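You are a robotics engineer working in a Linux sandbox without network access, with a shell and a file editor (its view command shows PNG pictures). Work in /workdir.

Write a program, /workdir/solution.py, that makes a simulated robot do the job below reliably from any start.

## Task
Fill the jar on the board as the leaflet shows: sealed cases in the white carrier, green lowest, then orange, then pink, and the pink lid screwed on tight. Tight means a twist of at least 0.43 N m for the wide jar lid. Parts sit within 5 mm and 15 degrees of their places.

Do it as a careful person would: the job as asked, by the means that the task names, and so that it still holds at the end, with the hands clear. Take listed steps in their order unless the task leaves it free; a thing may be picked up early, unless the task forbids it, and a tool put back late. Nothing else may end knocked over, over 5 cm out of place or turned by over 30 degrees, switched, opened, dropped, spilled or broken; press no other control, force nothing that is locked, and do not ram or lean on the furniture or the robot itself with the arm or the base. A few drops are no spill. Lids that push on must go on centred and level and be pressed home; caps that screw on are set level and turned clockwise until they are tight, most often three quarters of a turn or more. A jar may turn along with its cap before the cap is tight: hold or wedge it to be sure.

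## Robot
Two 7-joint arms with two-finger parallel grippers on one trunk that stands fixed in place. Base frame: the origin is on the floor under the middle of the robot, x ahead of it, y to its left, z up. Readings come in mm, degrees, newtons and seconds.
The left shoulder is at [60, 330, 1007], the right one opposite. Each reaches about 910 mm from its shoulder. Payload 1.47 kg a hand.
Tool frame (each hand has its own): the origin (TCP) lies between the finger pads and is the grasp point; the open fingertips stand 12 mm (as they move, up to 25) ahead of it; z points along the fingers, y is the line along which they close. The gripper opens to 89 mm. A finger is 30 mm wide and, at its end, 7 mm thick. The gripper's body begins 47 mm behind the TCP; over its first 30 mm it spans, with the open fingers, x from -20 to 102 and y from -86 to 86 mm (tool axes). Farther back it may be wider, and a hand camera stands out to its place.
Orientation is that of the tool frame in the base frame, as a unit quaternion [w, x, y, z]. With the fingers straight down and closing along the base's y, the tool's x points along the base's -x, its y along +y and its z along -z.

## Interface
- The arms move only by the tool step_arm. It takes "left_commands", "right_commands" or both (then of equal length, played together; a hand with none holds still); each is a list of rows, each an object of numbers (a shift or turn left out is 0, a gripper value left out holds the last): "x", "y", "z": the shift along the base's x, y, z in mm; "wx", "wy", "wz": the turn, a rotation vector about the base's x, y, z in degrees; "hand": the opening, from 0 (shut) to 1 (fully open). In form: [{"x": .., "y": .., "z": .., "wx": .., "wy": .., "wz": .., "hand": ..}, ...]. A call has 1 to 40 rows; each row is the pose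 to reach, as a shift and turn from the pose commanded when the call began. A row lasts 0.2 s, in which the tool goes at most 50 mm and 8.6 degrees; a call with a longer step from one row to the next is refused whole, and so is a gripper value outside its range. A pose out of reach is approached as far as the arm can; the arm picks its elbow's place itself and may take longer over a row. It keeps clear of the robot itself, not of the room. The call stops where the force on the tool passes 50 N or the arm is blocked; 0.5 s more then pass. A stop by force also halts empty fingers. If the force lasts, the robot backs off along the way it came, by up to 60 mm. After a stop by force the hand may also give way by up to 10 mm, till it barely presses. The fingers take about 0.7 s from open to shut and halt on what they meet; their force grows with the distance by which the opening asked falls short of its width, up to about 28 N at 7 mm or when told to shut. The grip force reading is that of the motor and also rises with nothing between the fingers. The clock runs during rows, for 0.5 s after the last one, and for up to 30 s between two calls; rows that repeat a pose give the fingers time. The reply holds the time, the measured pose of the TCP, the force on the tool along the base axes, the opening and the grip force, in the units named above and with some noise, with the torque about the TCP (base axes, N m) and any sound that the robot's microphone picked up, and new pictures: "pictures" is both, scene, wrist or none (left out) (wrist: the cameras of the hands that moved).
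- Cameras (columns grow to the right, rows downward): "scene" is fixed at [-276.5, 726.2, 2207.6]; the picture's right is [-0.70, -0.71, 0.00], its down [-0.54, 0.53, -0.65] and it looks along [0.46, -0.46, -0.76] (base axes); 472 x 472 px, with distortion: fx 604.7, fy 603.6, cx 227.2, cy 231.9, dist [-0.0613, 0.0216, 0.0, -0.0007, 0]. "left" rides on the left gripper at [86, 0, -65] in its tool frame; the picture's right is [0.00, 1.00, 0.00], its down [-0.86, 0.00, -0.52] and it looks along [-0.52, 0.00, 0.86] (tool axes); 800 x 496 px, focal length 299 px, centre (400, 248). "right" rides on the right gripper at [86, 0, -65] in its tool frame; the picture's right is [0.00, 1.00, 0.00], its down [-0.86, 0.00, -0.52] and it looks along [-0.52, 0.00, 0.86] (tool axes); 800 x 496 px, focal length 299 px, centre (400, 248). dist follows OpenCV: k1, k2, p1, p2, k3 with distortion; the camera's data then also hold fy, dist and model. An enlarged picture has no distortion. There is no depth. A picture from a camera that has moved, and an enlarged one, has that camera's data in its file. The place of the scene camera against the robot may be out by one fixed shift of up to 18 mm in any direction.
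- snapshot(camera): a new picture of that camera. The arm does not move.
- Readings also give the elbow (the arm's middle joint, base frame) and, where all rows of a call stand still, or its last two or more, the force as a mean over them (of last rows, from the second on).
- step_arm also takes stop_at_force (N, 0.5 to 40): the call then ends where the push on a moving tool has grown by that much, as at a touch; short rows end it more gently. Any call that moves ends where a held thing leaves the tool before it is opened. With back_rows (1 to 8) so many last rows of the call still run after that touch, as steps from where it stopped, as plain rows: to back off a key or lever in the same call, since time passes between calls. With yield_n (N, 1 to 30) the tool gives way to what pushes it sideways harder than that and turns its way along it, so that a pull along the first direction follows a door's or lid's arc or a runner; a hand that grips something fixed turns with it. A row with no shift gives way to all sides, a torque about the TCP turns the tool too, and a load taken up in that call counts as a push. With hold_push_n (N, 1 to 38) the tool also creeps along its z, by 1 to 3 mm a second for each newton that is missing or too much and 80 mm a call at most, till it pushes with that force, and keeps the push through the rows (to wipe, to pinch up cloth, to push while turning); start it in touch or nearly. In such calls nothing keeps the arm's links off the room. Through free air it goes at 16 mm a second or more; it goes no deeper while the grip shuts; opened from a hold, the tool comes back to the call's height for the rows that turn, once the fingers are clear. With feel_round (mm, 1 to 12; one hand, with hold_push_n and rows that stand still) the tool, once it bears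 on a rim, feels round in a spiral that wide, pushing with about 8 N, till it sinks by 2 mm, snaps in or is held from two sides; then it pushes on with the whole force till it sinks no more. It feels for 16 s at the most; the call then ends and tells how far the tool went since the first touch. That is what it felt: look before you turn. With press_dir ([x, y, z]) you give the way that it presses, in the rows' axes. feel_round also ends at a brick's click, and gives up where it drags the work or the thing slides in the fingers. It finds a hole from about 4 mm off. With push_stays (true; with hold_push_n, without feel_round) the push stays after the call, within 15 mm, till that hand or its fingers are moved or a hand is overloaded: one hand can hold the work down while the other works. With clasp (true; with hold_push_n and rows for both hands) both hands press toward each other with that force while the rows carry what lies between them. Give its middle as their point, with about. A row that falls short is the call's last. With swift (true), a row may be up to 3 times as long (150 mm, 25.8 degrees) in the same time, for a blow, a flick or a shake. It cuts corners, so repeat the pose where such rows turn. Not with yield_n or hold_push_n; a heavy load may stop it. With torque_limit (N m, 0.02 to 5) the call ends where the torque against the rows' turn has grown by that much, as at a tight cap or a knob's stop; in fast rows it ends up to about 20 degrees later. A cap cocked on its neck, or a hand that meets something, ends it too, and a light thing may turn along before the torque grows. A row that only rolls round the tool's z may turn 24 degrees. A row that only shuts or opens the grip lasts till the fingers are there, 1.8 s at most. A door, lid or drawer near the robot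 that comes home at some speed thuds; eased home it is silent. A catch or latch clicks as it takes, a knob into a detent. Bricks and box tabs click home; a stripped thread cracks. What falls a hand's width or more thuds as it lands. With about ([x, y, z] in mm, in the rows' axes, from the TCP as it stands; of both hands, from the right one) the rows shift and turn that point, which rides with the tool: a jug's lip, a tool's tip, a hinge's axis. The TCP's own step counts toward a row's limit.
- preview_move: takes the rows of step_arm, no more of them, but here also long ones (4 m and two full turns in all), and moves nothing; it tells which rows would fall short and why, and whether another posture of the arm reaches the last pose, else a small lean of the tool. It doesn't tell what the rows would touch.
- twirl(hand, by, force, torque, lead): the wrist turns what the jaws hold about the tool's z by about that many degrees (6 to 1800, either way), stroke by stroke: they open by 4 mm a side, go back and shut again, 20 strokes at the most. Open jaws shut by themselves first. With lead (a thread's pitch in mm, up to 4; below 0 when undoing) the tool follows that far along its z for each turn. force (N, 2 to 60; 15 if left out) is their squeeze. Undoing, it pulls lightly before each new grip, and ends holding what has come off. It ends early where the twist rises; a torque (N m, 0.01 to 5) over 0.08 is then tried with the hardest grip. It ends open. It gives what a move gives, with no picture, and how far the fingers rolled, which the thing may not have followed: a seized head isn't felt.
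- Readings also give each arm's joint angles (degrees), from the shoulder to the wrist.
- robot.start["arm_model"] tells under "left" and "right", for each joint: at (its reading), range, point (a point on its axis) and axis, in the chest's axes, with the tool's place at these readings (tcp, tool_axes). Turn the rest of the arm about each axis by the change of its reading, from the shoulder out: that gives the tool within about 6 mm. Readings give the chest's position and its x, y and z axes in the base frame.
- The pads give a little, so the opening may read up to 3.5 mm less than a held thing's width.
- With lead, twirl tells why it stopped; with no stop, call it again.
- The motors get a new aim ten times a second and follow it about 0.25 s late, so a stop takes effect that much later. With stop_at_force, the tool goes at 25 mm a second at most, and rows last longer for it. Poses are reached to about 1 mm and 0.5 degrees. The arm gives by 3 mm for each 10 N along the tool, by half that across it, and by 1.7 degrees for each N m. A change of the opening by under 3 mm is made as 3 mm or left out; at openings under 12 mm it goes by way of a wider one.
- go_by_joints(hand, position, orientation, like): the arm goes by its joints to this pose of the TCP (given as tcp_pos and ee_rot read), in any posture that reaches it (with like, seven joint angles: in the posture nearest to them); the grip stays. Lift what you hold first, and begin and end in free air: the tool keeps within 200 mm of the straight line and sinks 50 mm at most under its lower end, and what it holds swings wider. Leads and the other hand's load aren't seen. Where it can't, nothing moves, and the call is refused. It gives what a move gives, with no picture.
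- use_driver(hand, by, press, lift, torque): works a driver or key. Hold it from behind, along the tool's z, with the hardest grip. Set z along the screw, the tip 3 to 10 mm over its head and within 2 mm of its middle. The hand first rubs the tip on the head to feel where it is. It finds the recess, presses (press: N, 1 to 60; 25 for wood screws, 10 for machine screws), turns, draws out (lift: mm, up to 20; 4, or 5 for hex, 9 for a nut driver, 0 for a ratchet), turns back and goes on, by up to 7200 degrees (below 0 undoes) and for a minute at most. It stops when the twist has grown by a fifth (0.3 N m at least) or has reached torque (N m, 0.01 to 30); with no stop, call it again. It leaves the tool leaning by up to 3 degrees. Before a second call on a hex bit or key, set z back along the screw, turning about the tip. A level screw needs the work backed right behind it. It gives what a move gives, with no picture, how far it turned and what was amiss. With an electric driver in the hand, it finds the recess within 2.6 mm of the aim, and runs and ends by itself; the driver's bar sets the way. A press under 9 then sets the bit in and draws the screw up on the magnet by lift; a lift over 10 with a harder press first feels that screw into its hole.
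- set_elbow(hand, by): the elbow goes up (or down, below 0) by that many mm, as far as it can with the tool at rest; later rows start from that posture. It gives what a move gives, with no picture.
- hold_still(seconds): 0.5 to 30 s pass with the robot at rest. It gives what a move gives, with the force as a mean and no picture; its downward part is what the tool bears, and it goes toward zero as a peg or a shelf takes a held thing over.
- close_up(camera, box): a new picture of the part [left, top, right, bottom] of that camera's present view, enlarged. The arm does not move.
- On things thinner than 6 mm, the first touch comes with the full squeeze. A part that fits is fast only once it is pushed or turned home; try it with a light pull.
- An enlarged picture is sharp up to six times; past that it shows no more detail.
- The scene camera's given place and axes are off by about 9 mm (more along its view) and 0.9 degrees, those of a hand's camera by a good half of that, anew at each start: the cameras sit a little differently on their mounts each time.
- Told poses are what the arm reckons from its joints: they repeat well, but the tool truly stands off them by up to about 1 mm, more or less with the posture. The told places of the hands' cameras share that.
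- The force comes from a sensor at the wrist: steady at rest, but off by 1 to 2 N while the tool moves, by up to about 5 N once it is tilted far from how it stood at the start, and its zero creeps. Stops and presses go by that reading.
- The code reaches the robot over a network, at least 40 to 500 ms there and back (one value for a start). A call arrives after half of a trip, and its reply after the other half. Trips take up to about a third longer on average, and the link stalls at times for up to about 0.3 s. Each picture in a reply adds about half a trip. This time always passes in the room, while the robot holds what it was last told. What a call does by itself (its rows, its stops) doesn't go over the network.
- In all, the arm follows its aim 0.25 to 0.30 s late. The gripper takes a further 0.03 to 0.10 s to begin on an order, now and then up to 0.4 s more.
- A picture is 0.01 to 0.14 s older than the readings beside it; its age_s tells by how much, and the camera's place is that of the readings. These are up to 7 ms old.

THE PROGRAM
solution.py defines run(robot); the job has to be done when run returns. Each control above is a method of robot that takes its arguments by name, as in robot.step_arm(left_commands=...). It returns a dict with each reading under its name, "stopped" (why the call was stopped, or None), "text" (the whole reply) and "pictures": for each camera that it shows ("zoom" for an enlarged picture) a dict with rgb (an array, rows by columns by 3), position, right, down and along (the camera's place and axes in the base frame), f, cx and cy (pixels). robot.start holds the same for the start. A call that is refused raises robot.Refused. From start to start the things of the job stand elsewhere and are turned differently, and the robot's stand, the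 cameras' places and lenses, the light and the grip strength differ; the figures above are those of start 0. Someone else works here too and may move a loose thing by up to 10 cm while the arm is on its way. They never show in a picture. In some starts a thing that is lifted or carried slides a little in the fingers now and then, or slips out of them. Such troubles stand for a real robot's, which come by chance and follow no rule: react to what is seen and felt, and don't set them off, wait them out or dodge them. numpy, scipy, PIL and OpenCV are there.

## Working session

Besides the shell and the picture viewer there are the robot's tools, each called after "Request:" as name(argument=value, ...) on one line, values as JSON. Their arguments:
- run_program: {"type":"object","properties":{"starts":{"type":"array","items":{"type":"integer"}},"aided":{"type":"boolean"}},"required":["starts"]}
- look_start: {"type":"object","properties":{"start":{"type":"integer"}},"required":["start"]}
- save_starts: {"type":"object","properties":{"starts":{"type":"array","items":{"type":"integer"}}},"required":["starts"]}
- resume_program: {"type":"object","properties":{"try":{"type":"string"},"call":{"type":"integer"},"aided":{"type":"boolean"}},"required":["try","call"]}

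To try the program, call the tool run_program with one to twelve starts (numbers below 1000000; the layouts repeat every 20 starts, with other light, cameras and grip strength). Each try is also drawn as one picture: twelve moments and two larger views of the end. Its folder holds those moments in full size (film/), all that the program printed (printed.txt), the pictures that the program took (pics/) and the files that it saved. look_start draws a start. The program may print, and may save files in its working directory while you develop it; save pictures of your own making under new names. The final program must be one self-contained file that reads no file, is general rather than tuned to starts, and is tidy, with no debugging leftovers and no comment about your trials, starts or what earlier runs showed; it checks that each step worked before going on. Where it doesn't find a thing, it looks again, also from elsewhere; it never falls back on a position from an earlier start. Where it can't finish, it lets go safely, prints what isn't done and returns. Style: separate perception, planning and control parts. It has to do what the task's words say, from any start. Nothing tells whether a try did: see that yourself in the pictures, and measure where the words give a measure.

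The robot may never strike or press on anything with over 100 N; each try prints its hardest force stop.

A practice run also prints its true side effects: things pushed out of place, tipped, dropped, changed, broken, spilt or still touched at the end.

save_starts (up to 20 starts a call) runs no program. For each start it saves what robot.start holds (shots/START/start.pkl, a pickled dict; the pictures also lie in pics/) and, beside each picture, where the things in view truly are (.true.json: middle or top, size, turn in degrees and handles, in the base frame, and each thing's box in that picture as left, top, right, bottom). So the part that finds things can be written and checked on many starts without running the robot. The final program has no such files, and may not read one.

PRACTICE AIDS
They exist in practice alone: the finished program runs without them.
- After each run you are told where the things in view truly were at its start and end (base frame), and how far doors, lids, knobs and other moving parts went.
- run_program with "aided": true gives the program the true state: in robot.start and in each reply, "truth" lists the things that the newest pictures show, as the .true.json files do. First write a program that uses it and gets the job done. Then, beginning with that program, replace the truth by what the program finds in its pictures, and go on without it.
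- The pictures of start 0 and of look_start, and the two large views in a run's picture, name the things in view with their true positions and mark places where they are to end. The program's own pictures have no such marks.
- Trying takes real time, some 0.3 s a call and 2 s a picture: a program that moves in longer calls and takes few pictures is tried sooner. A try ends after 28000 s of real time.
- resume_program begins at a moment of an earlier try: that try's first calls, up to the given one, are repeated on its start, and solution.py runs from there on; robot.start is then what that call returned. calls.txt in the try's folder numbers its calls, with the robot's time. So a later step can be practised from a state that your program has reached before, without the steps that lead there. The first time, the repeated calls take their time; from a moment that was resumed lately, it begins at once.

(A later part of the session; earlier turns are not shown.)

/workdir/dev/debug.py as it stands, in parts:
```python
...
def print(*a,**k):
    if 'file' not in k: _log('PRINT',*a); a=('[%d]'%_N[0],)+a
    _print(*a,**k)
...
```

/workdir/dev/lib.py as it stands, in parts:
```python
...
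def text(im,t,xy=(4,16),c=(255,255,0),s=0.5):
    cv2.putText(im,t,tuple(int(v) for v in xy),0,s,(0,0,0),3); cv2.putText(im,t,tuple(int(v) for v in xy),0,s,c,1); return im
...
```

Request:
run_program(starts=[741,742,743,744,745,746,747,748,749,750,751,752])

```text
start 741: the program ran to its end; ended at 600 s after 353 calls; force stops 0; side effects: none; picture: runs/048_start741/film.png
truly, at the start (base frame, mm): case carrier middle [455.0, -40.0, 805.0], turned -60.0 degrees; sealed case middle [536.0, 83.0, 770.0], turned -18.0 degrees; sealed case middle [677.0, 139.0, 764.0], turned 89.0 degrees; sealed case middle [484.0, -239.0, 770.0], turned -162.0 degrees; sealed case middle [603.0, 219.0, 770.0], turned -123.0 degrees; sealed case middle [445.0, 198.0, 770.0], turned -145.0 degrees; sealed case middle [384.0, -243.0, 767.0], turned -71.0 degrees; sealed case middle [509.0, 191.0, 770.0], turned 110.0 degrees; sealed case middle [472.0, -169.0, 770.0], turned -30.0 degrees; sealed case middle [650.0, 57.0, 770.0], turned 81.0 degrees; wide jar lid middle [585.0, -225.0, 782.0], turned -90.0 degrees; jar board middle [527.0, -40.0, 759.0], turned -90.0 degrees; wide jar middle [587.0, -40.0, 810.0], turned -90.0 degrees
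truly, at the end (base frame, mm): case carrier middle [586.0, -38.0, 809.0], turned -62.0 degrees; sealed case middle [602.0, -16.0, 778.0], turned 147.0 degrees; sealed case middle [599.0, -64.0, 778.0], turned 25.0 degrees; sealed case middle [559.0, -33.0, 778.0], turned -99.0 degrees; sealed case middle [560.0, -36.0, 796.0], turned -93.0 degrees; sealed case middle [597.0, -61.0, 796.0], turned 27.0 degrees; sealed case middle [602.0, -14.0, 796.0], turned 149.0 degrees; sealed case middle [596.0, -61.0, 813.0], turned 28.0 degrees; sealed case middle [558.0, -36.0, 813.0], turned -93.0 degrees; sealed case middle [599.0, -15.0, 813.0], turned 148.0 degrees; wide jar lid middle [587.0, -40.0, 867.0], turned 38.0 degrees; ceiling light switch middle [79.0, -698.0, 1302.0], turned to -6.0 degrees (shut -6.0, open 6.0)
truly, parts that move: case lid turns from 0 (shut) to 170 (open) degrees: -0 at the start, -0 to -0 on the way, -0 at the end; case lid turns from 0 (shut) to 170 (open) degrees: -0 at the start, -0 to -0 on the way, -0 at the end; case lid turns from 0 (shut) to 170 (open) degrees: -0 at the start, -0 to -0 on the way, -0 at the end; case lid turns from 0 (shut) to 170 (open) degrees: -0 at the start, -0 to -0 on the way, -0 at the end; ceiling light switch turns from -6 (shut) to 6 (open) degrees: -6 at the start, -6 to -6 on the way, -6 at the end
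Trouble: the green case is no longer where it was seen.
Trouble: the orange case slipped out of the fingers.
Done: the jar is filled and its lid is tight.

start 742: the program ran to its end; ended at 591 s after 275 calls; force stops 0; side effects: none; picture: runs/048_start742/film.png
truly, at the start (base frame, mm): case carrier middle [305.0, -40.0, 805.0], turned -60.0 degrees; sealed case middle [483.0, 63.0, 770.0], turned -178.0 degrees; sealed case middle [413.0, 238.0, 770.0], turned 17.0 degrees; sealed case middle [302.0, -174.0, 770.0], turned -80.0 degrees; sealed case middle [305.0, 120.0, 770.0], turned 88.0 degrees; sealed case middle [404.0, -151.0, 770.0], turned -37.0 degrees; sealed case middle [250.0, -270.0, 770.0], turned 55.0 degrees; sealed case middle [521.0, 141.0, 767.0], turned -69.0 degrees; sealed case middle [390.0, 74.0, 770.0], turned -93.0 degrees; sealed case middle [244.0, 232.0, 770.0], turned -176.0 degrees; wide jar lid middle [407.0, -303.0, 782.0], turned -87.0 degrees; case lid middle [553.0, 292.0, 769.0], turned to -0.0 degrees (shut 0.0, open 170.0); wide jar middle [437.0, -40.0, 810.0], turned -90.0 degrees; spare case middle [553.0, 292.0, 759.0], turned -96.0 degrees; case lid middle [605.0, 285.0, 769.0], turned to -0.0 degrees (shut 0.0, open 170.0); jar lid middle [605.0, -98.0, 859.0], turned -160.0 degrees
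truly, at the end (base frame, mm): case carrier middle [437.0, -41.0, 809.0], turned -178.0 degrees; sealed case middle [452.0, -18.0, 778.0], turned 155.0 degrees; sealed case middle [451.0, -64.0, 778.0], turned 31.0 degrees; sealed case middle [409.0, -41.0, 778.0], turned -93.0 degrees; sealed case middle [409.0, -41.0, 796.0], turned -91.0 degrees; sealed case middle [450.0, -16.0, 796.0], turned 150.0 degrees; sealed case middle [452.0, -64.0, 796.0], turned 32.0 degrees; sealed case middle [451.0, -18.0, 813.0], turned 156.0 degrees; sealed case middle [409.0, -40.0, 813.0], turned -84.0 degrees; sealed case middle [452.0, -66.0, 813.0], turned 32.0 degrees; wide jar lid middle [437.0, -41.0, 867.0], turned 13.0 degrees
truly, parts that move: case lid turns from 0 (shut) to 170 (open) degrees: -0 at the start, -0 to -0 on the way, -0 at the end; case lid turns from 0 (shut) to 170 (open) degrees: -0 at the start, -0 to -0 on the way, -0 at the end; case lid turns from 0 (shut) to 170 (open) degrees: -0 at the start, -0 to -0 on the way, -0 at the end; case lid turns from 0 (shut) to 170 (open) degrees: -0 at the start, -0 to -0 on the way, -0 at the end
Done: the jar is filled and its lid is tight.

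start 743: the program ran to its end; ended at 524 s after 316 calls; force stops 0; side effects: none; picture: runs/048_start743/film.png
truly, at the start (base frame, mm): case carrier middle [312.0, 87.0, 805.0], turned 89.0 degrees; sealed case middle [501.0, 232.0, 770.0], turned 52.0 degrees; sealed case middle [425.0, 241.0, 770.0], turned -141.0 degrees; sealed case middle [276.0, -55.0, 765.0], turned -79.0 degrees; sealed case middle [413.0, 172.0, 770.0], turned 108.0 degrees; sealed case middle [384.0, -14.0, 770.0], turned -46.0 degrees; sealed case middle [421.0, -88.0, 770.0], turned -178.0 degrees; sealed case middle [478.0, 353.0, 765.0], turned 109.0 degrees; sealed case middle [487.0, -94.0, 770.0], turned 163.0 degrees; sealed case middle [284.0, 194.0, 767.0], turned 125.0 degrees; wide jar lid middle [455.0, -231.0, 780.0], turned 97.0 degrees; jar leaflet middle [670.0, -275.0, 883.0], turned -90.0 degrees; jar lid middle [655.0, 2.0, 859.0], turned -160.0 degrees; wide jar middle [487.0, 60.0, 810.0], turned -90.0 degrees; jar board middle [427.0, 60.0, 759.0], turned -90.0 degrees; knobbed jar middle [655.0, 2.0, 800.0], turned -160.0 degrees
truly, at the end (base frame, mm): case carrier middle [487.0, 58.0, 809.0], turned 178.0 degrees; sealed case middle [460.0, 62.0, 778.0], turned -95.0 degrees; sealed case middle [501.0, 34.0, 778.0], turned 20.0 degrees; sealed case middle [503.0, 81.0, 778.0], turned 151.0 degrees; sealed case middle [462.0, 59.0, 796.0], turned -91.0 degrees; sealed case middle [499.0, 33.0, 796.0], turned 33.0 degrees; sealed case middle [503.0, 81.0, 796.0], turned 154.0 degrees; sealed case middle [500.0, 34.0, 813.0], turned 29.0 degrees; sealed case middle [502.0, 80.0, 813.0], turned 149.0 degrees; sealed case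 middle [461.0, 60.0, 813.0], turned -94.0 degrees; wide jar lid middle [487.0, 60.0, 867.0], turned 165.0 degrees
truly, parts that move: case lid turns from 0 (shut) to 170 (open) degrees: -0 at the start, -0 to -0 on the way, -0 at the end; case lid turns from 0 (shut) to 170 (open) degrees: -0 at the start, -0 to -0 on the way, -0 at the end; case lid turns from 0 (shut) to 170 (open) degrees: -0 at the start, -0 to -0 on the way, -0 at the end; case lid turns from 0 (shut) to 170 (open) degrees: -0 at the start, -0 to -0 on the way, -0 at the end
Trouble: the green case is no longer where it was seen.
Done: the jar is filled and its lid is tight.

start 744: the program ran to its end; ended at 526 s after 289 calls; force stops 0; side effects: none; picture: runs/048_start744/film.png
truly, at the start (base frame, mm): case carrier middle [355.0, 10.0, 805.0], turned -60.0 degrees; sealed case middle [509.0, 283.0, 770.0], turned -47.0 degrees; sealed case middle [334.0, 245.0, 770.0], turned -110.0 degrees; sealed case middle [283.0, -188.0, 766.0], turned -34.0 degrees; sealed case middle [444.0, 238.0, 770.0], turned -63.0 degrees; sealed case middle [448.0, 155.0, 770.0], turned -158.0 degrees; sealed case middle [305.0, -265.0, 770.0], turned 141.0 degrees; sealed case middle [506.0, 182.0, 770.0], turned -96.0 degrees; sealed case middle [377.0, -243.0, 770.0], turned -113.0 degrees; sealed case middle [309.0, 188.0, 770.0], turned 94.0 degrees; wide jar lid middle [485.0, -175.0, 782.0], turned -90.0 degrees; wide jar middle [487.0, 10.0, 810.0], turned -90.0 degrees; jar board middle [427.0, 10.0, 759.0], turned -90.0 degrees; jar lid middle [655.0, -48.0, 859.0], turned -160.0 degrees; jar leaflet middle [670.0, -325.0, 883.0], turned -90.0 degrees; case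 lid middle [603.0, 342.0, 769.0], turned to -0.0 degrees (shut 0.0, open 170.0)
truly, at the end (base frame, mm): case carrier middle [487.0, 10.0, 809.0], turned 178.0 degrees; sealed case middle [460.0, 11.0, 778.0], turned -95.0 degrees; sealed case middle [500.0, 33.0, 778.0], turned 148.0 degrees; sealed case middle [499.0, -13.0, 778.0], turned 27.0 degrees; sealed case middle [461.0, 11.0, 796.0], turned -91.0 degrees; sealed case middle [501.0, 33.0, 796.0], turned 142.0 degrees; sealed case middle [502.0, -13.0, 796.0], turned 27.0 degrees; sealed case middle [503.0, 33.0, 813.0], turned 149.0 degrees; sealed case middle [501.0, -15.0, 813.0], turned 28.0 degrees; sealed case middle [461.0, 11.0, 813.0], turned -91.0 degrees; wide jar lid middle [487.0, 10.0, 867.0], turned 9.0 degrees
truly, parts that move: case lid turns from 0 (shut) to 170 (open) degrees: -0 at the start, -0 to -0 on the way, -0 at the end; case lid turns from 0 (shut) to 170 (open) degrees: -0 at the start, -0 to -0 on the way, -0 at the end; case lid turns from 0 (shut) to 170 (open) degrees: -0 at the start, -0 to -0 on the way, -0 at the end; case lid turns from 0 (shut) to 170 (open) degrees: -0 at the start, -0 to -0 on the way, -0 at the end
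Done: the jar is filled and its lid is tight.

start 745: the program ran to its end; ended at 443 s after 269 calls; force stops 0; side effects: none; picture: runs/048_start745/film.png
truly, at the start (base frame, mm): case carrier middle [305.0, 60.0, 805.0], turned -60.0 degrees; sealed case middle [496.0, 310.0, 770.0], turned 92.0 degrees; sealed case middle [476.0, 174.0, 770.0], turned -82.0 degrees; sealed case middle [478.0, -43.0, 770.0], turned -89.0 degrees; sealed case middle [284.0, 215.0, 770.0], turned -141.0 degrees; sealed case middle [414.0, 215.0, 770.0], turned -5.0 degrees; sealed case middle [282.0, -201.0, 770.0], turned 58.0 degrees; sealed case middle [378.0, 339.0, 770.0], turned 78.0 degrees; sealed case middle [318.0, -100.0, 770.0], turned 66.0 degrees; sealed case middle [343.0, 192.0, 770.0], turned 0.0 degrees; wide jar lid middle [419.0, -226.0, 781.0], turned -116.0 degrees; jar leaflet middle [620.0, -275.0, 883.0], turned -90.0 degrees; wide jar middle [437.0, 60.0, 810.0], turned -90.0 degrees; jar lid middle [605.0, 2.0, 859.0], turned -160.0 degrees; case lid middle [553.0, 392.0, 769.0], turned to -0.0 degrees (shut 0.0, open 170.0); jar board middle [377.0, 60.0, 759.0], turned -90.0 degrees
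truly, at the end (base frame, mm): case carrier middle [437.0, 60.0, 809.0], turned -61.0 degrees; sealed case middle [411.0, 63.0, 778.0], turned -89.0 degrees; sealed case middle [450.0, 35.0, 778.0], turned 33.0 degrees; sealed case middle [451.0, 83.0, 778.0], turned 148.0 degrees; sealed case middle [408.0, 62.0, 796.0], turned -90.0 degrees; sealed case middle [454.0, 81.0, 796.0], turned 146.0 degrees; sealed case middle [451.0, 37.0, 796.0], turned 32.0 degrees; sealed case middle [452.0, 84.0, 813.0], turned 149.0 degrees; sealed case middle [451.0, 35.0, 813.0], turned 29.0 degrees; sealed case middle [410.0, 62.0, 813.0], turned -91.0 degrees; wide jar lid middle [437.0, 59.0, 867.0], turned -13.0 degrees
truly, parts that move: case lid turns from 0 (shut) to 170 (open) degrees: -0 at the start, -0 to -0 on the way, -0 at the end; case lid turns from 0 (shut) to 170 (open) degrees: -0 at the start, -0 to -0 on the way, -0 at the end; case lid turns from 0 (shut) to 170 (open) degrees: -0 at the start, -0 to -0 on the way, -0 at the end; case lid turns from 0 (shut) to 170 (open) degrees: -0 at the start, -0 to -0 on the way, -0 at the end
Trouble: the lid is no longer where it was seen.
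Done: the jar is filled and its lid is tight.

start 746: the program ran to its end; ended at 536 s after 299 calls; force stops 0; side effects: none; picture: runs/048_start746/film.png
truly, at the start (base frame, mm): case carrier middle [355.0, 10.0, 805.0], turned -60.0 degrees; sealed case middle [499.0, 302.0, 765.0], turned -90.0 degrees; sealed case middle [523.0, 110.0, 770.0], turned 36.0 degrees; sealed case middle [304.0, -170.0, 770.0], turned 15.0 degrees; sealed case middle [295.0, -115.0, 770.0], turned -175.0 degrees; sealed case middle [315.0, 192.0, 770.0], turned 104.0 degrees; sealed case middle [361.0, -266.0, 770.0], turned -4.0 degrees; sealed case middle [551.0, 261.0, 770.0], turned 1.0 degrees; sealed case middle [352.0, -100.0, 770.0], turned -98.0 degrees; sealed case middle [466.0, 109.0, 770.0], turned 176.0 degrees; wide jar lid middle [476.0, -195.0, 782.0], turned 82.0 degrees; wide jar middle [487.0, 10.0, 810.0], turned -90.0 degrees; jar board middle [427.0, 10.0, 759.0], turned -90.0 degrees; jar leaflet middle [670.0, -325.0, 883.0], turned -90.0 degrees; jar lid middle [655.0, -48.0, 859.0], turned -160.0 degrees; knobbed jar middle [655.0, -48.0, 800.0], turned -160.0 degrees
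truly, at the end (base frame, mm): case carrier middle [488.0, 10.0, 809.0], turned 59.0 degrees; sealed case middle [503.0, 35.0, 778.0], turned 149.0 degrees; sealed case middle [461.0, 10.0, 778.0], turned -91.0 degrees; sealed case middle [503.0, -16.0, 778.0], turned 27.0 degrees; sealed case middle [502.0, -12.0, 796.0], turned 32.0 degrees; sealed case middle [504.0, 34.0, 796.0], turned 153.0 degrees; sealed case middle [460.0, 10.0, 796.0], turned -90.0 degrees; sealed case middle [462.0, 9.0, 813.0], turned -90.0 degrees; sealed case middle [504.0, 34.0, 813.0], turned 151.0 degrees; sealed case middle [503.0, -12.0, 813.0], turned 31.0 degrees; wide jar lid middle [487.0, 10.0, 867.0], turned 155.0 degrees
truly, parts that move: case lid turns from 0 (shut) to 170 (open) degrees: -0 at the start, -0 to -0 on the way, -0 at the end; case lid turns from 0 (shut) to 170 (open) degrees: -0 at the start, -0 to -0 on the way, -0 at the end; case lid turns from 0 (shut) to 170 (open) degrees: -0 at the start, -0 to -0 on the way, -0 at the end; case lid turns from 0 (shut) to 170 (open) degrees: -0 at the start, -0 to -0 on the way, -0 at the end
Trouble: the green case slipped out of the fingers.
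Trouble: the pink case slipped out of the fingers.
Done: the jar is filled and its lid is tight.

start 747: the program ran to its end; ended at 543 s after 308 calls; force stops 0; side effects: none; picture: runs/048_start747/film.png
truly, at the start (base frame, mm): case carrier middle [344.0, 89.0, 805.0], turned 83.0 degrees; sealed case middle [576.0, 218.0, 765.0], turned -165.0 degrees; sealed case middle [295.0, 248.0, 770.0], turned -175.0 degrees; sealed case middle [280.0, -133.0, 765.0], turned 176.0 degrees; sealed case middle [283.0, 187.0, 766.0], turned -118.0 degrees; sealed case middle [423.0, 207.0, 770.0], turned 65.0 degrees; sealed case middle [353.0, -206.0, 770.0], turned 9.0 degrees; sealed case middle [433.0, 337.0, 770.0], turned 27.0 degrees; sealed case middle [352.0, -50.0, 770.0], turned -98.0 degrees; sealed case middle [352.0, 295.0, 770.0], turned -113.0 degrees; wide jar lid middle [446.0, -174.0, 782.0], turned -1.0 degrees; jar lid middle [655.0, 2.0, 859.0], turned -160.0 degrees; wide jar middle [487.0, 60.0, 810.0], turned -90.0 degrees; jar leaflet middle [670.0, -275.0, 883.0], turned -90.0 degrees; jar board middle [427.0, 60.0, 759.0], turned -90.0 degrees; knobbed jar middle [655.0, 2.0, 800.0], turned -160.0 degrees
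truly, at the end (base frame, mm): case carrier middle [487.0, 60.0, 809.0], turned 58.0 degrees; sealed case middle [460.0, 62.0, 778.0], turned -91.0 degrees; sealed case middle [458.0, 60.0, 796.0], turned -86.0 degrees; wide jar lid middle [487.0, 60.0, 867.0], turned 97.0 degrees
truly, parts that move: case lid turns from 0 (shut) to 170 (open) degrees: -0 at the start, -0 to -0 on the way, -0 at the end; case lid turns from 0 (shut) to 170 (open) degrees: -0 at the start, -0 to -0 on the way, -0 at the end; case lid turns from 0 (shut) to 170 (open) degrees: -0 at the start, -0 to -0 on the way, -0 at the end; case lid turns from 0 (shut) to 170 (open) degrees: -0 at the start, -0 to -0 on the way, -0 at the end
Done: the jar is filled and its lid is tight.

start 748: the program ran to its end; ended at 591 s after 356 calls; force stops 0; side effects: none; picture: runs/048_start748/film.png
truly, at the start (base frame, mm): case carrier middle [266.0, -9.0, 805.0], turned -5.0 degrees; sealed case middle [229.0, 153.0, 765.0], turned 177.0 degrees; sealed case middle [355.0, 163.0, 770.0], turned 99.0 degrees; sealed case middle [268.0, -136.0, 770.0], turned 77.0 degrees; sealed case middle [330.0, 259.0, 770.0], turned 129.0 degrees; sealed case middle [430.0, 173.0, 770.0], turned -156.0 degrees; sealed case middle [302.0, -230.0, 770.0], turned -93.0 degrees; sealed case middle [457.0, 266.0, 770.0], turned -38.0 degrees; sealed case middle [247.0, -254.0, 770.0], turned 120.0 degrees; sealed case middle [524.0, 201.0, 766.0], turned -42.0 degrees; wide jar lid middle [420.0, -203.0, 782.0], turned -19.0 degrees; jar leaflet middle [620.0, -325.0, 883.0], turned -90.0 degrees; wide jar middle [437.0, 10.0, 810.0], turned -90.0 degrees; jar lid middle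 [605.0, -48.0, 859.0], turned -160.0 degrees; jar board middle [377.0, 10.0, 759.0], turned -90.0 degrees; knobbed jar middle [605.0, -48.0, 800.0], turned -160.0 degrees
truly, at the end (base frame, mm): case carrier middle [437.0, 12.0, 809.0], turned 61.0 degrees; sealed case middle [411.0, 9.0, 778.0], turned -86.0 degrees; sealed case middle [453.0, 32.0, 778.0], turned 150.0 degrees; sealed case middle [411.0, 11.0, 796.0], turned -88.0 degrees; sealed case middle [408.0, 11.0, 813.0], turned -89.0 degrees; sealed case middle [451.0, 34.0, 813.0], turned 150.0 degrees; wide jar lid middle [437.0, 10.0, 867.0], turned 80.0 degrees
truly, parts that move: case lid turns from 0 (shut) to 170 (open) degrees: -0 at the start, -0 to -0 on the way, -0 at the end; case lid turns from 0 (shut) to 170 (open) degrees: -0 at the start, -0 to -0 on the way, -0 at the end; case lid turns from 0 (shut) to 170 (open) degrees: -0 at the start, -0 to -0 on the way, -0 at the end
Trouble: the orange case is no longer where it was seen.
Done: the jar is filled and its lid is tight.

start 749: the program ran to its end; ended at 615 s after 326 calls; force stops 0; side effects: none; picture: runs/048_start749/film.png
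truly, at the start (base frame, mm): case carrier middle [305.0, -40.0, 805.0], turned -60.0 degrees; sealed case middle [366.0, 157.0, 770.0], turned 3.0 degrees; sealed case middle [459.0, 130.0, 770.0], turned -163.0 degrees; sealed case middle [312.0, -183.0, 770.0], turned -91.0 degrees; sealed case middle [524.0, 69.0, 766.0], turned 118.0 degrees; sealed case middle [386.0, 68.0, 770.0], turned 165.0 degrees; sealed case middle [232.0, -268.0, 766.0], turned -18.0 degrees; sealed case middle [490.0, 194.0, 770.0], turned -10.0 degrees; sealed case middle [324.0, -311.0, 770.0], turned 17.0 degrees; sealed case middle [230.0, 209.0, 766.0], turned 46.0 degrees; wide jar lid middle [435.0, -225.0, 782.0], turned -90.0 degrees; wide jar middle [437.0, -40.0, 810.0], turned -90.0 degrees; jar board middle [377.0, -40.0, 759.0], turned -90.0 degrees; jar lid middle [605.0, -98.0, 859.0], turned -160.0 degrees; jar leaflet middle [620.0, -375.0, 883.0], turned -90.0 degrees; knobbed jar middle [605.0, -98.0, 800.0], turned -160.0 degrees
truly, at the end (base frame, mm): case carrier middle [436.0, -40.0, 809.0], turned -61.0 degrees; sealed case middle [450.0, -16.0, 778.0], turned 152.0 degrees; sealed case middle [410.0, -43.0, 778.0], turned -91.0 degrees; sealed case middle [451.0, -64.0, 778.0], turned 25.0 degrees; sealed case middle [410.0, -39.0, 796.0], turned -90.0 degrees; sealed case middle [449.0, -17.0, 796.0], turned 156.0 degrees; sealed case middle [408.0, -39.0, 813.0], turned -86.0 degrees; wide jar lid middle [437.0, -40.0, 867.0], turned 36.0 degrees
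truly, parts that move: case lid turns from 0 (shut) to 170 (open) degrees: -0 at the start, -0 to -0 on the way, -0 at the end; case lid turns from 0 (shut) to 170 (open) degrees: -0 at the start, -0 to -0 on the way, -0 at the end; case lid turns from 0 (shut) to 170 (open) degrees: -0 at the start, -0 to -0 on the way, -0 at the end; case lid turns from 0 (shut) to 170 (open) degrees: -0 at the start, -0 to -0 on the way, -0 at the end
Done: the jar is filled and its lid is tight.

start 750: the program ran to its end; ended at 421 s after 236 calls; force stops 0; side effects: none; picture: runs/048_start750/film.png
truly, at the start (base frame, mm): case carrier middle [344.0, -36.0, 805.0], turned -21.0 degrees; sealed case middle [419.0, 217.0, 770.0], turned -68.0 degrees; sealed case middle [403.0, 150.0, 770.0], turned -146.0 degrees; sealed case middle [310.0, -210.0, 770.0], turned -168.0 degrees; sealed case middle [299.0, 163.0, 770.0], turned 118.0 degrees; sealed case middle [549.0, 197.0, 770.0], turned 90.0 degrees; sealed case middle [319.0, -282.0, 765.0], turned -90.0 degrees; sealed case middle [500.0, 263.0, 770.0], turned -142.0 degrees; sealed case middle [284.0, -147.0, 767.0], turned -44.0 degrees; sealed case middle [556.0, 120.0, 770.0], turned -17.0 degrees; wide jar lid middle [459.0, -233.0, 782.0], turned -170.0 degrees; wide jar middle [487.0, 10.0, 810.0], turned -90.0 degrees; jar board middle [427.0, 10.0, 759.0], turned -90.0 degrees; jar leaflet middle [670.0, -325.0, 883.0], turned -90.0 degrees; jar lid middle [655.0, -48.0, 859.0], turned -160.0 degrees; knobbed jar middle [655.0, -48.0, 800.0], turned -160.0 degrees
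truly, at the end (base frame, mm): case carrier middle [488.0, 8.0, 809.0], turned -59.0 degrees; sealed case middle [502.0, -15.0, 778.0], turned 31.0 degrees; sealed case middle [503.0, 32.0, 778.0], turned 156.0 degrees; sealed case middle [460.0, 8.0, 796.0], turned -85.0 degrees; sealed case middle [503.0, 34.0, 796.0], turned 156.0 degrees; sealed case middle [503.0, -16.0, 796.0], turned 32.0 degrees; sealed case middle [503.0, -16.0, 813.0], turned 31.0 degrees; wide jar lid middle [487.0, 9.0, 867.0], turned -72.0 degrees
truly, parts that move: case lid turns from 0 (shut) to 170 (open) degrees: -0 at the start, -0 to -0 on the way, -0 at the end; case lid turns from 0 (shut) to 170 (open) degrees: -0 at the start, -0 to -0 on the way, -0 at the end; case lid turns from 0 (shut) to 170 (open) degrees: -0 at the start, -0 to -0 on the way, -0 at the end
Done: the jar is filled and its lid is tight.

start 751: the program ran to its end; ended at 822 s after 407 calls; force stops 0; side effects: none; picture: runs/048_start751/film.png
truly, at the start (base frame, mm): case carrier middle [556.0, -18.0, 805.0], turned 176.0 degrees; sealed case middle [704.0, 228.0, 770.0], turned 156.0 degrees; sealed case middle [609.0, 230.0, 770.0], turned -113.0 degrees; sealed case middle [512.0, -241.0, 770.0], turned -80.0 degrees; sealed case middle [591.0, 80.0, 770.0], turned 96.0 degrees; sealed case middle [648.0, 102.0, 770.0], turned -104.0 degrees; sealed case middle [493.0, -159.0, 770.0], turned -164.0 degrees; sealed case middle [482.0, 111.0, 766.0], turned 90.0 degrees; sealed case middle [737.0, 66.0, 770.0], turned -82.0 degrees; sealed case middle [713.0, 145.0, 770.0], turned -165.0 degrees; wide jar lid middle [676.0, -208.0, 782.0], turned -63.0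 degrees; jar board middle [627.0, -40.0, 759.0], turned -90.0 degrees; wide jar middle [687.0, -40.0, 810.0], turned -90.0 degrees
truly, at the end (base frame, mm): case carrier middle [688.0, -43.0, 809.0], turned -179.0 degrees; sealed case middle [700.0, -66.0, 778.0], turned 32.0 degrees; sealed case middle [701.0, -17.0, 778.0], turned 150.0 degrees; sealed case middle [659.0, -44.0, 778.0], turned -101.0 degrees; sealed case middle [659.0, -44.0, 796.0], turned -90.0 degrees; sealed case middle [702.0, -20.0, 796.0], turned 152.0 degrees; sealed case middle [701.0, -65.0, 796.0], turned 32.0 degrees; sealed case middle [660.0, -45.0, 813.0], turned -88.0 degrees; sealed case middle [702.0, -67.0, 813.0], turned 32.0 degrees; sealed case middle [701.0, -19.0, 813.0], turned 153.0 degrees; wide jar lid middle [687.0, -41.0, 867.0], turned 5.0 degrees
truly, parts that move: case lid turns from 0 (shut) to 170 (open) degrees: -0 at the start, -0 to -0 on the way, -0 at the end; case lid turns from 0 (shut) to 170 (open) degrees: -0 at the start, -0 to -0 on the way, -0 at the end; case lid turns from 0 (shut) to 170 (open) degrees: -0 at the start, -0 to -0 on the way, -0 at the end; case lid turns from 0 (shut) to 170 (open) degrees: -0 at the start, -0 to -0 on the way, -0 at the end
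Trouble: the carrier is no longer where it was seen.
Done: the jar is filled and its lid is tight.

start 752: the program ran to its end; ended at 488 s after 270 calls; force stops 0; side effects: none; picture: runs/048_start752/film.png
truly, at the start (base frame, mm): case carrier middle [355.0, 10.0, 805.0], turned -60.0 degrees; sealed case middle [544.0, 156.0, 770.0], turned -139.0 degrees; sealed case middle [354.0, 121.0, 770.0], turned -118.0 degrees; sealed case middle [449.0, -278.0, 767.0], turned -106.0 degrees; sealed case middle [458.0, 181.0, 770.0], turned -156.0 degrees; sealed case middle [427.0, 270.0, 770.0], turned 140.0 degrees; sealed case middle [282.0, -129.0, 766.0], turned 147.0 degrees; sealed case middle [314.0, 255.0, 770.0], turned 53.0 degrees; sealed case middle [419.0, 123.0, 770.0], turned 79.0 degrees; sealed case middle [558.0, 220.0, 770.0], turned -25.0 degrees; wide jar lid middle [485.0, -175.0, 782.0], turned -90.0 degrees; wide jar middle [487.0, 10.0, 810.0], turned -90.0 degrees; jar board middle [427.0, 10.0, 759.0], turned -90.0 degrees; jar lid middle [655.0, -48.0, 859.0], turned -160.0 degrees; case lid middle [603.0, 342.0, 769.0], turned to -0.0 degrees (shut 0.0, open 170.0); spare case middle [603.0, 342.0, 759.0], turned -96.0 degrees
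truly, at the end (base frame, mm): case carrier middle [486.0, 9.0, 809.0], turned 178.0 degrees; sealed case middle [500.0, 32.0, 778.0], turned 146.0 degrees; sealed case middle [458.0, 10.0, 778.0], turned -93.0 degrees; sealed case middle [501.0, -13.0, 778.0], turned 26.0 degrees; sealed case middle [503.0, 29.0, 796.0], turned 150.0 degrees; sealed case middle [459.0, 9.0, 796.0], turned -89.0 degrees; sealed case middle [499.0, -16.0, 796.0], turned 30.0 degrees; sealed case middle [458.0, 9.0, 813.0], turned -91.0 degrees; sealed case middle [502.0, 32.0, 813.0], turned 149.0 degrees; sealed case middle [498.0, -16.0, 813.0], turned 28.0 degrees; wide jar lid middle [487.0, 10.0, 867.0], turned 38.0 degrees
truly, parts that move: case lid turns from 0 (shut) to 170 (open) degrees: -0 at the start, -0 to -0 on the way, -0 at the end; case lid turns from 0 (shut) to 170 (open) degrees: -0 at the start, -0 to -0 on the way, -0 at the end; case lid turns from 0 (shut) to 170 (open) degrees: -0 at the start, -0 to -0 on the way, -0 at the end; case lid turns from 0 (shut) to 170 (open) degrees: -0 at the start, -0 to -0 on the way, -0 at the end
Done: the jar is filled and its lid is tight.
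```

```bash
cd /workdir && cat > /tmp/chk.py <<'E'
import numpy as np
def check(s,jar,car,cases):
    wc=wj=wa=0
    for x,y,yaw in cases:
        best=None
        for a in (180,60,-60):
            d=(car[2]+60+60)%120-60
            n=np.array(car[:2])+27.5*np.array([np.cos(np.radians(a+d)),np.sin(np.radians(a+d))])
            j=np.array(jar)+27.5*np.array([np.cos(np.radians(a)),np.sin(np.radians(a))])
            e=(np.hypot(x-n[0],y-n[1]),np.hypot(x-j[0],y-j[1]),abs((yaw-(a+90+d)+180)%360-180))
            best=min(best or e,e)
        wc,wj,wa=max(wc,best[0]),max(wj,best[1]),max(wa,best[2])
    print(s,len(cases),'seen; worst vs carrier %.1f mm %.0f deg; vs jar %.1f; carrier off %.1f'%(wc,wa,wj,np.hypot(car[0]-jar[0],car[1]-jar[1])))
if __name__=='__main__':
  check(741,(587,-40),(586,-38,-62),[(602,-16,147),(599,-64,25),(559,-33,-99),(560,-36,-93),(597,-61,27),(602,-14,149),(596,-61,28),(558,-36,-93),(599,-15,148)])
  check(742,(437,-41),(437,-41,-178),[(452,-18,155),(451,-64,31),(409,-41,-93),(409,-41,-91),(450,-16,150),(452,-64,32),(451,-18,156),(409,-40,-84),(452,-66,32)])
  check(743,(487,60),(487,58,178),[(460,62,-95),(501,34,20),(503,81,151),(462,59,-91),(499,33,33),(503,81,154),(500,34,29),(502,80,149),(461,60,-94)])
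  check(744,(487,10),(487,10,178),[(460,11,-95),(500,33,148),(499,-13,27),(461,11,-91),(501,33,142),(502,-13,27),(503,33,149),(501,-15,28),(461,11,-91)])
  check(745,(437,59),(437,60,-61),[(411,63,-89),(450,35,33),(451,83,148),(408,62,-90),(454,81,146),(451,37,32),(452,84,149),(451,35,29),(410,62,-91)])
  check(746,(487,10),(488,10,59),[(503,35,149),(461,10,-91),(503,-16,27),(502,-12,32),(504,34,153),(460,10,-90),(462,9,-90),(504,34,151),(503,-12,31)])
  check(747,(487,60),(487,60,58),[(460,62,-91),(458,60,-86)])
  check(748,(437,10),(437,12,61),[(411,9,-86),(453,32,150),(411,11,-88),(408,11,-89),(451,34,150)])
  check(749,(437,-40),(436,-40,-61),[(450,-16,152),(410,-43,-91),(451,-64,25),(410,-39,-90),(449,-17,156),(408,-39,-86)])
  check(750,(487,9),(488,8,-59),[(502,-15,31),(503,32,156),(460,8,-85),(503,34,156),(503,-16,32),(503,-16,31)])
  check(751,(687,-41),(688,-43,-179),[(700,-66,32),(701,-17,150),(659,-44,-101),(659,-44,-90),(702,-20,152),(701,-65,32),(660,-45,-88),(702,-67,32),(701,-19,153)])
  check(752,(487,10),(486,9,178),[(500,32,146),(458,10,-93),(501,-13,26),(503,29,150),(459,9,-89),(499,-16,30),(458,9,-91),(502,32,149),(498,-16,28)])
E
python3 /tmp/chk.py; cat > /tmp/sheet.py <<'E'
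import sys,glob
from PIL import Image, ImageDraw
ds=sorted(glob.glob('/workdir/runs/%s_start*'%sys.argv[1])); im=Image.new('RGB',(1600,744))
for i,d in enumerate(ds):
    z=sorted(glob.glob(d+'/pics/*zoom.png')); a=Image.open(z[-6]).convert('RGB').point(lambda v:min(255,int(255*(v/220)**0.8))).resize((400,248)); ImageDraw.Draw(a).text((4,4),d[-3:],fill='yellow'); im.paste(a,(i%4*400,i//4*248))
im.save('/tmp/a.png')
E
python3 /tmp/sheet.py 048; cmp solution.py /tmp/solution_048.py
```

```text
741 9 seen; worst vs carrier 4.1 mm 7 deg; vs jar 7.0; carrier off 2.2
742 9 seen; worst vs carrier 2.5 mm 5 deg; vs jar 1.7; carrier off 0.0
743 9 seen; worst vs carrier 3.1 mm 8 deg; vs jar 4.0; carrier off 2.0
744 9 seen; worst vs carrier 2.5 mm 6 deg; vs jar 2.4; carrier off 0.0
745 9 seen; worst vs carrier 3.8 mm 4 deg; vs jar 4.3; carrier off 1.0
746 9 seen; worst vs carrier 2.6 mm 4 deg; vs jar 3.3; carrier off 1.0
747 2 seen; worst vs carrier 1.8 mm 6 deg; vs jar 2.1; carrier off 0.0
748 5 seen; worst vs carrier 4.9 mm 3 deg; vs jar 2.9; carrier off 2.0
749 6 seen; worst vs carrier 3.8 mm 7 deg; vs jar 3.0; carrier off 1.0
750 6 seen; worst vs carrier 2.6 mm 5 deg; vs jar 2.5; carrier off 1.4
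751 9 seen; worst vs carrier 2.2 mm 12 deg; vs jar 4.0; carrier off 2.2
752 9 seen; worst vs carrier 4.1 mm 3 deg; vs jar 5.3; carrier off 1.4
```

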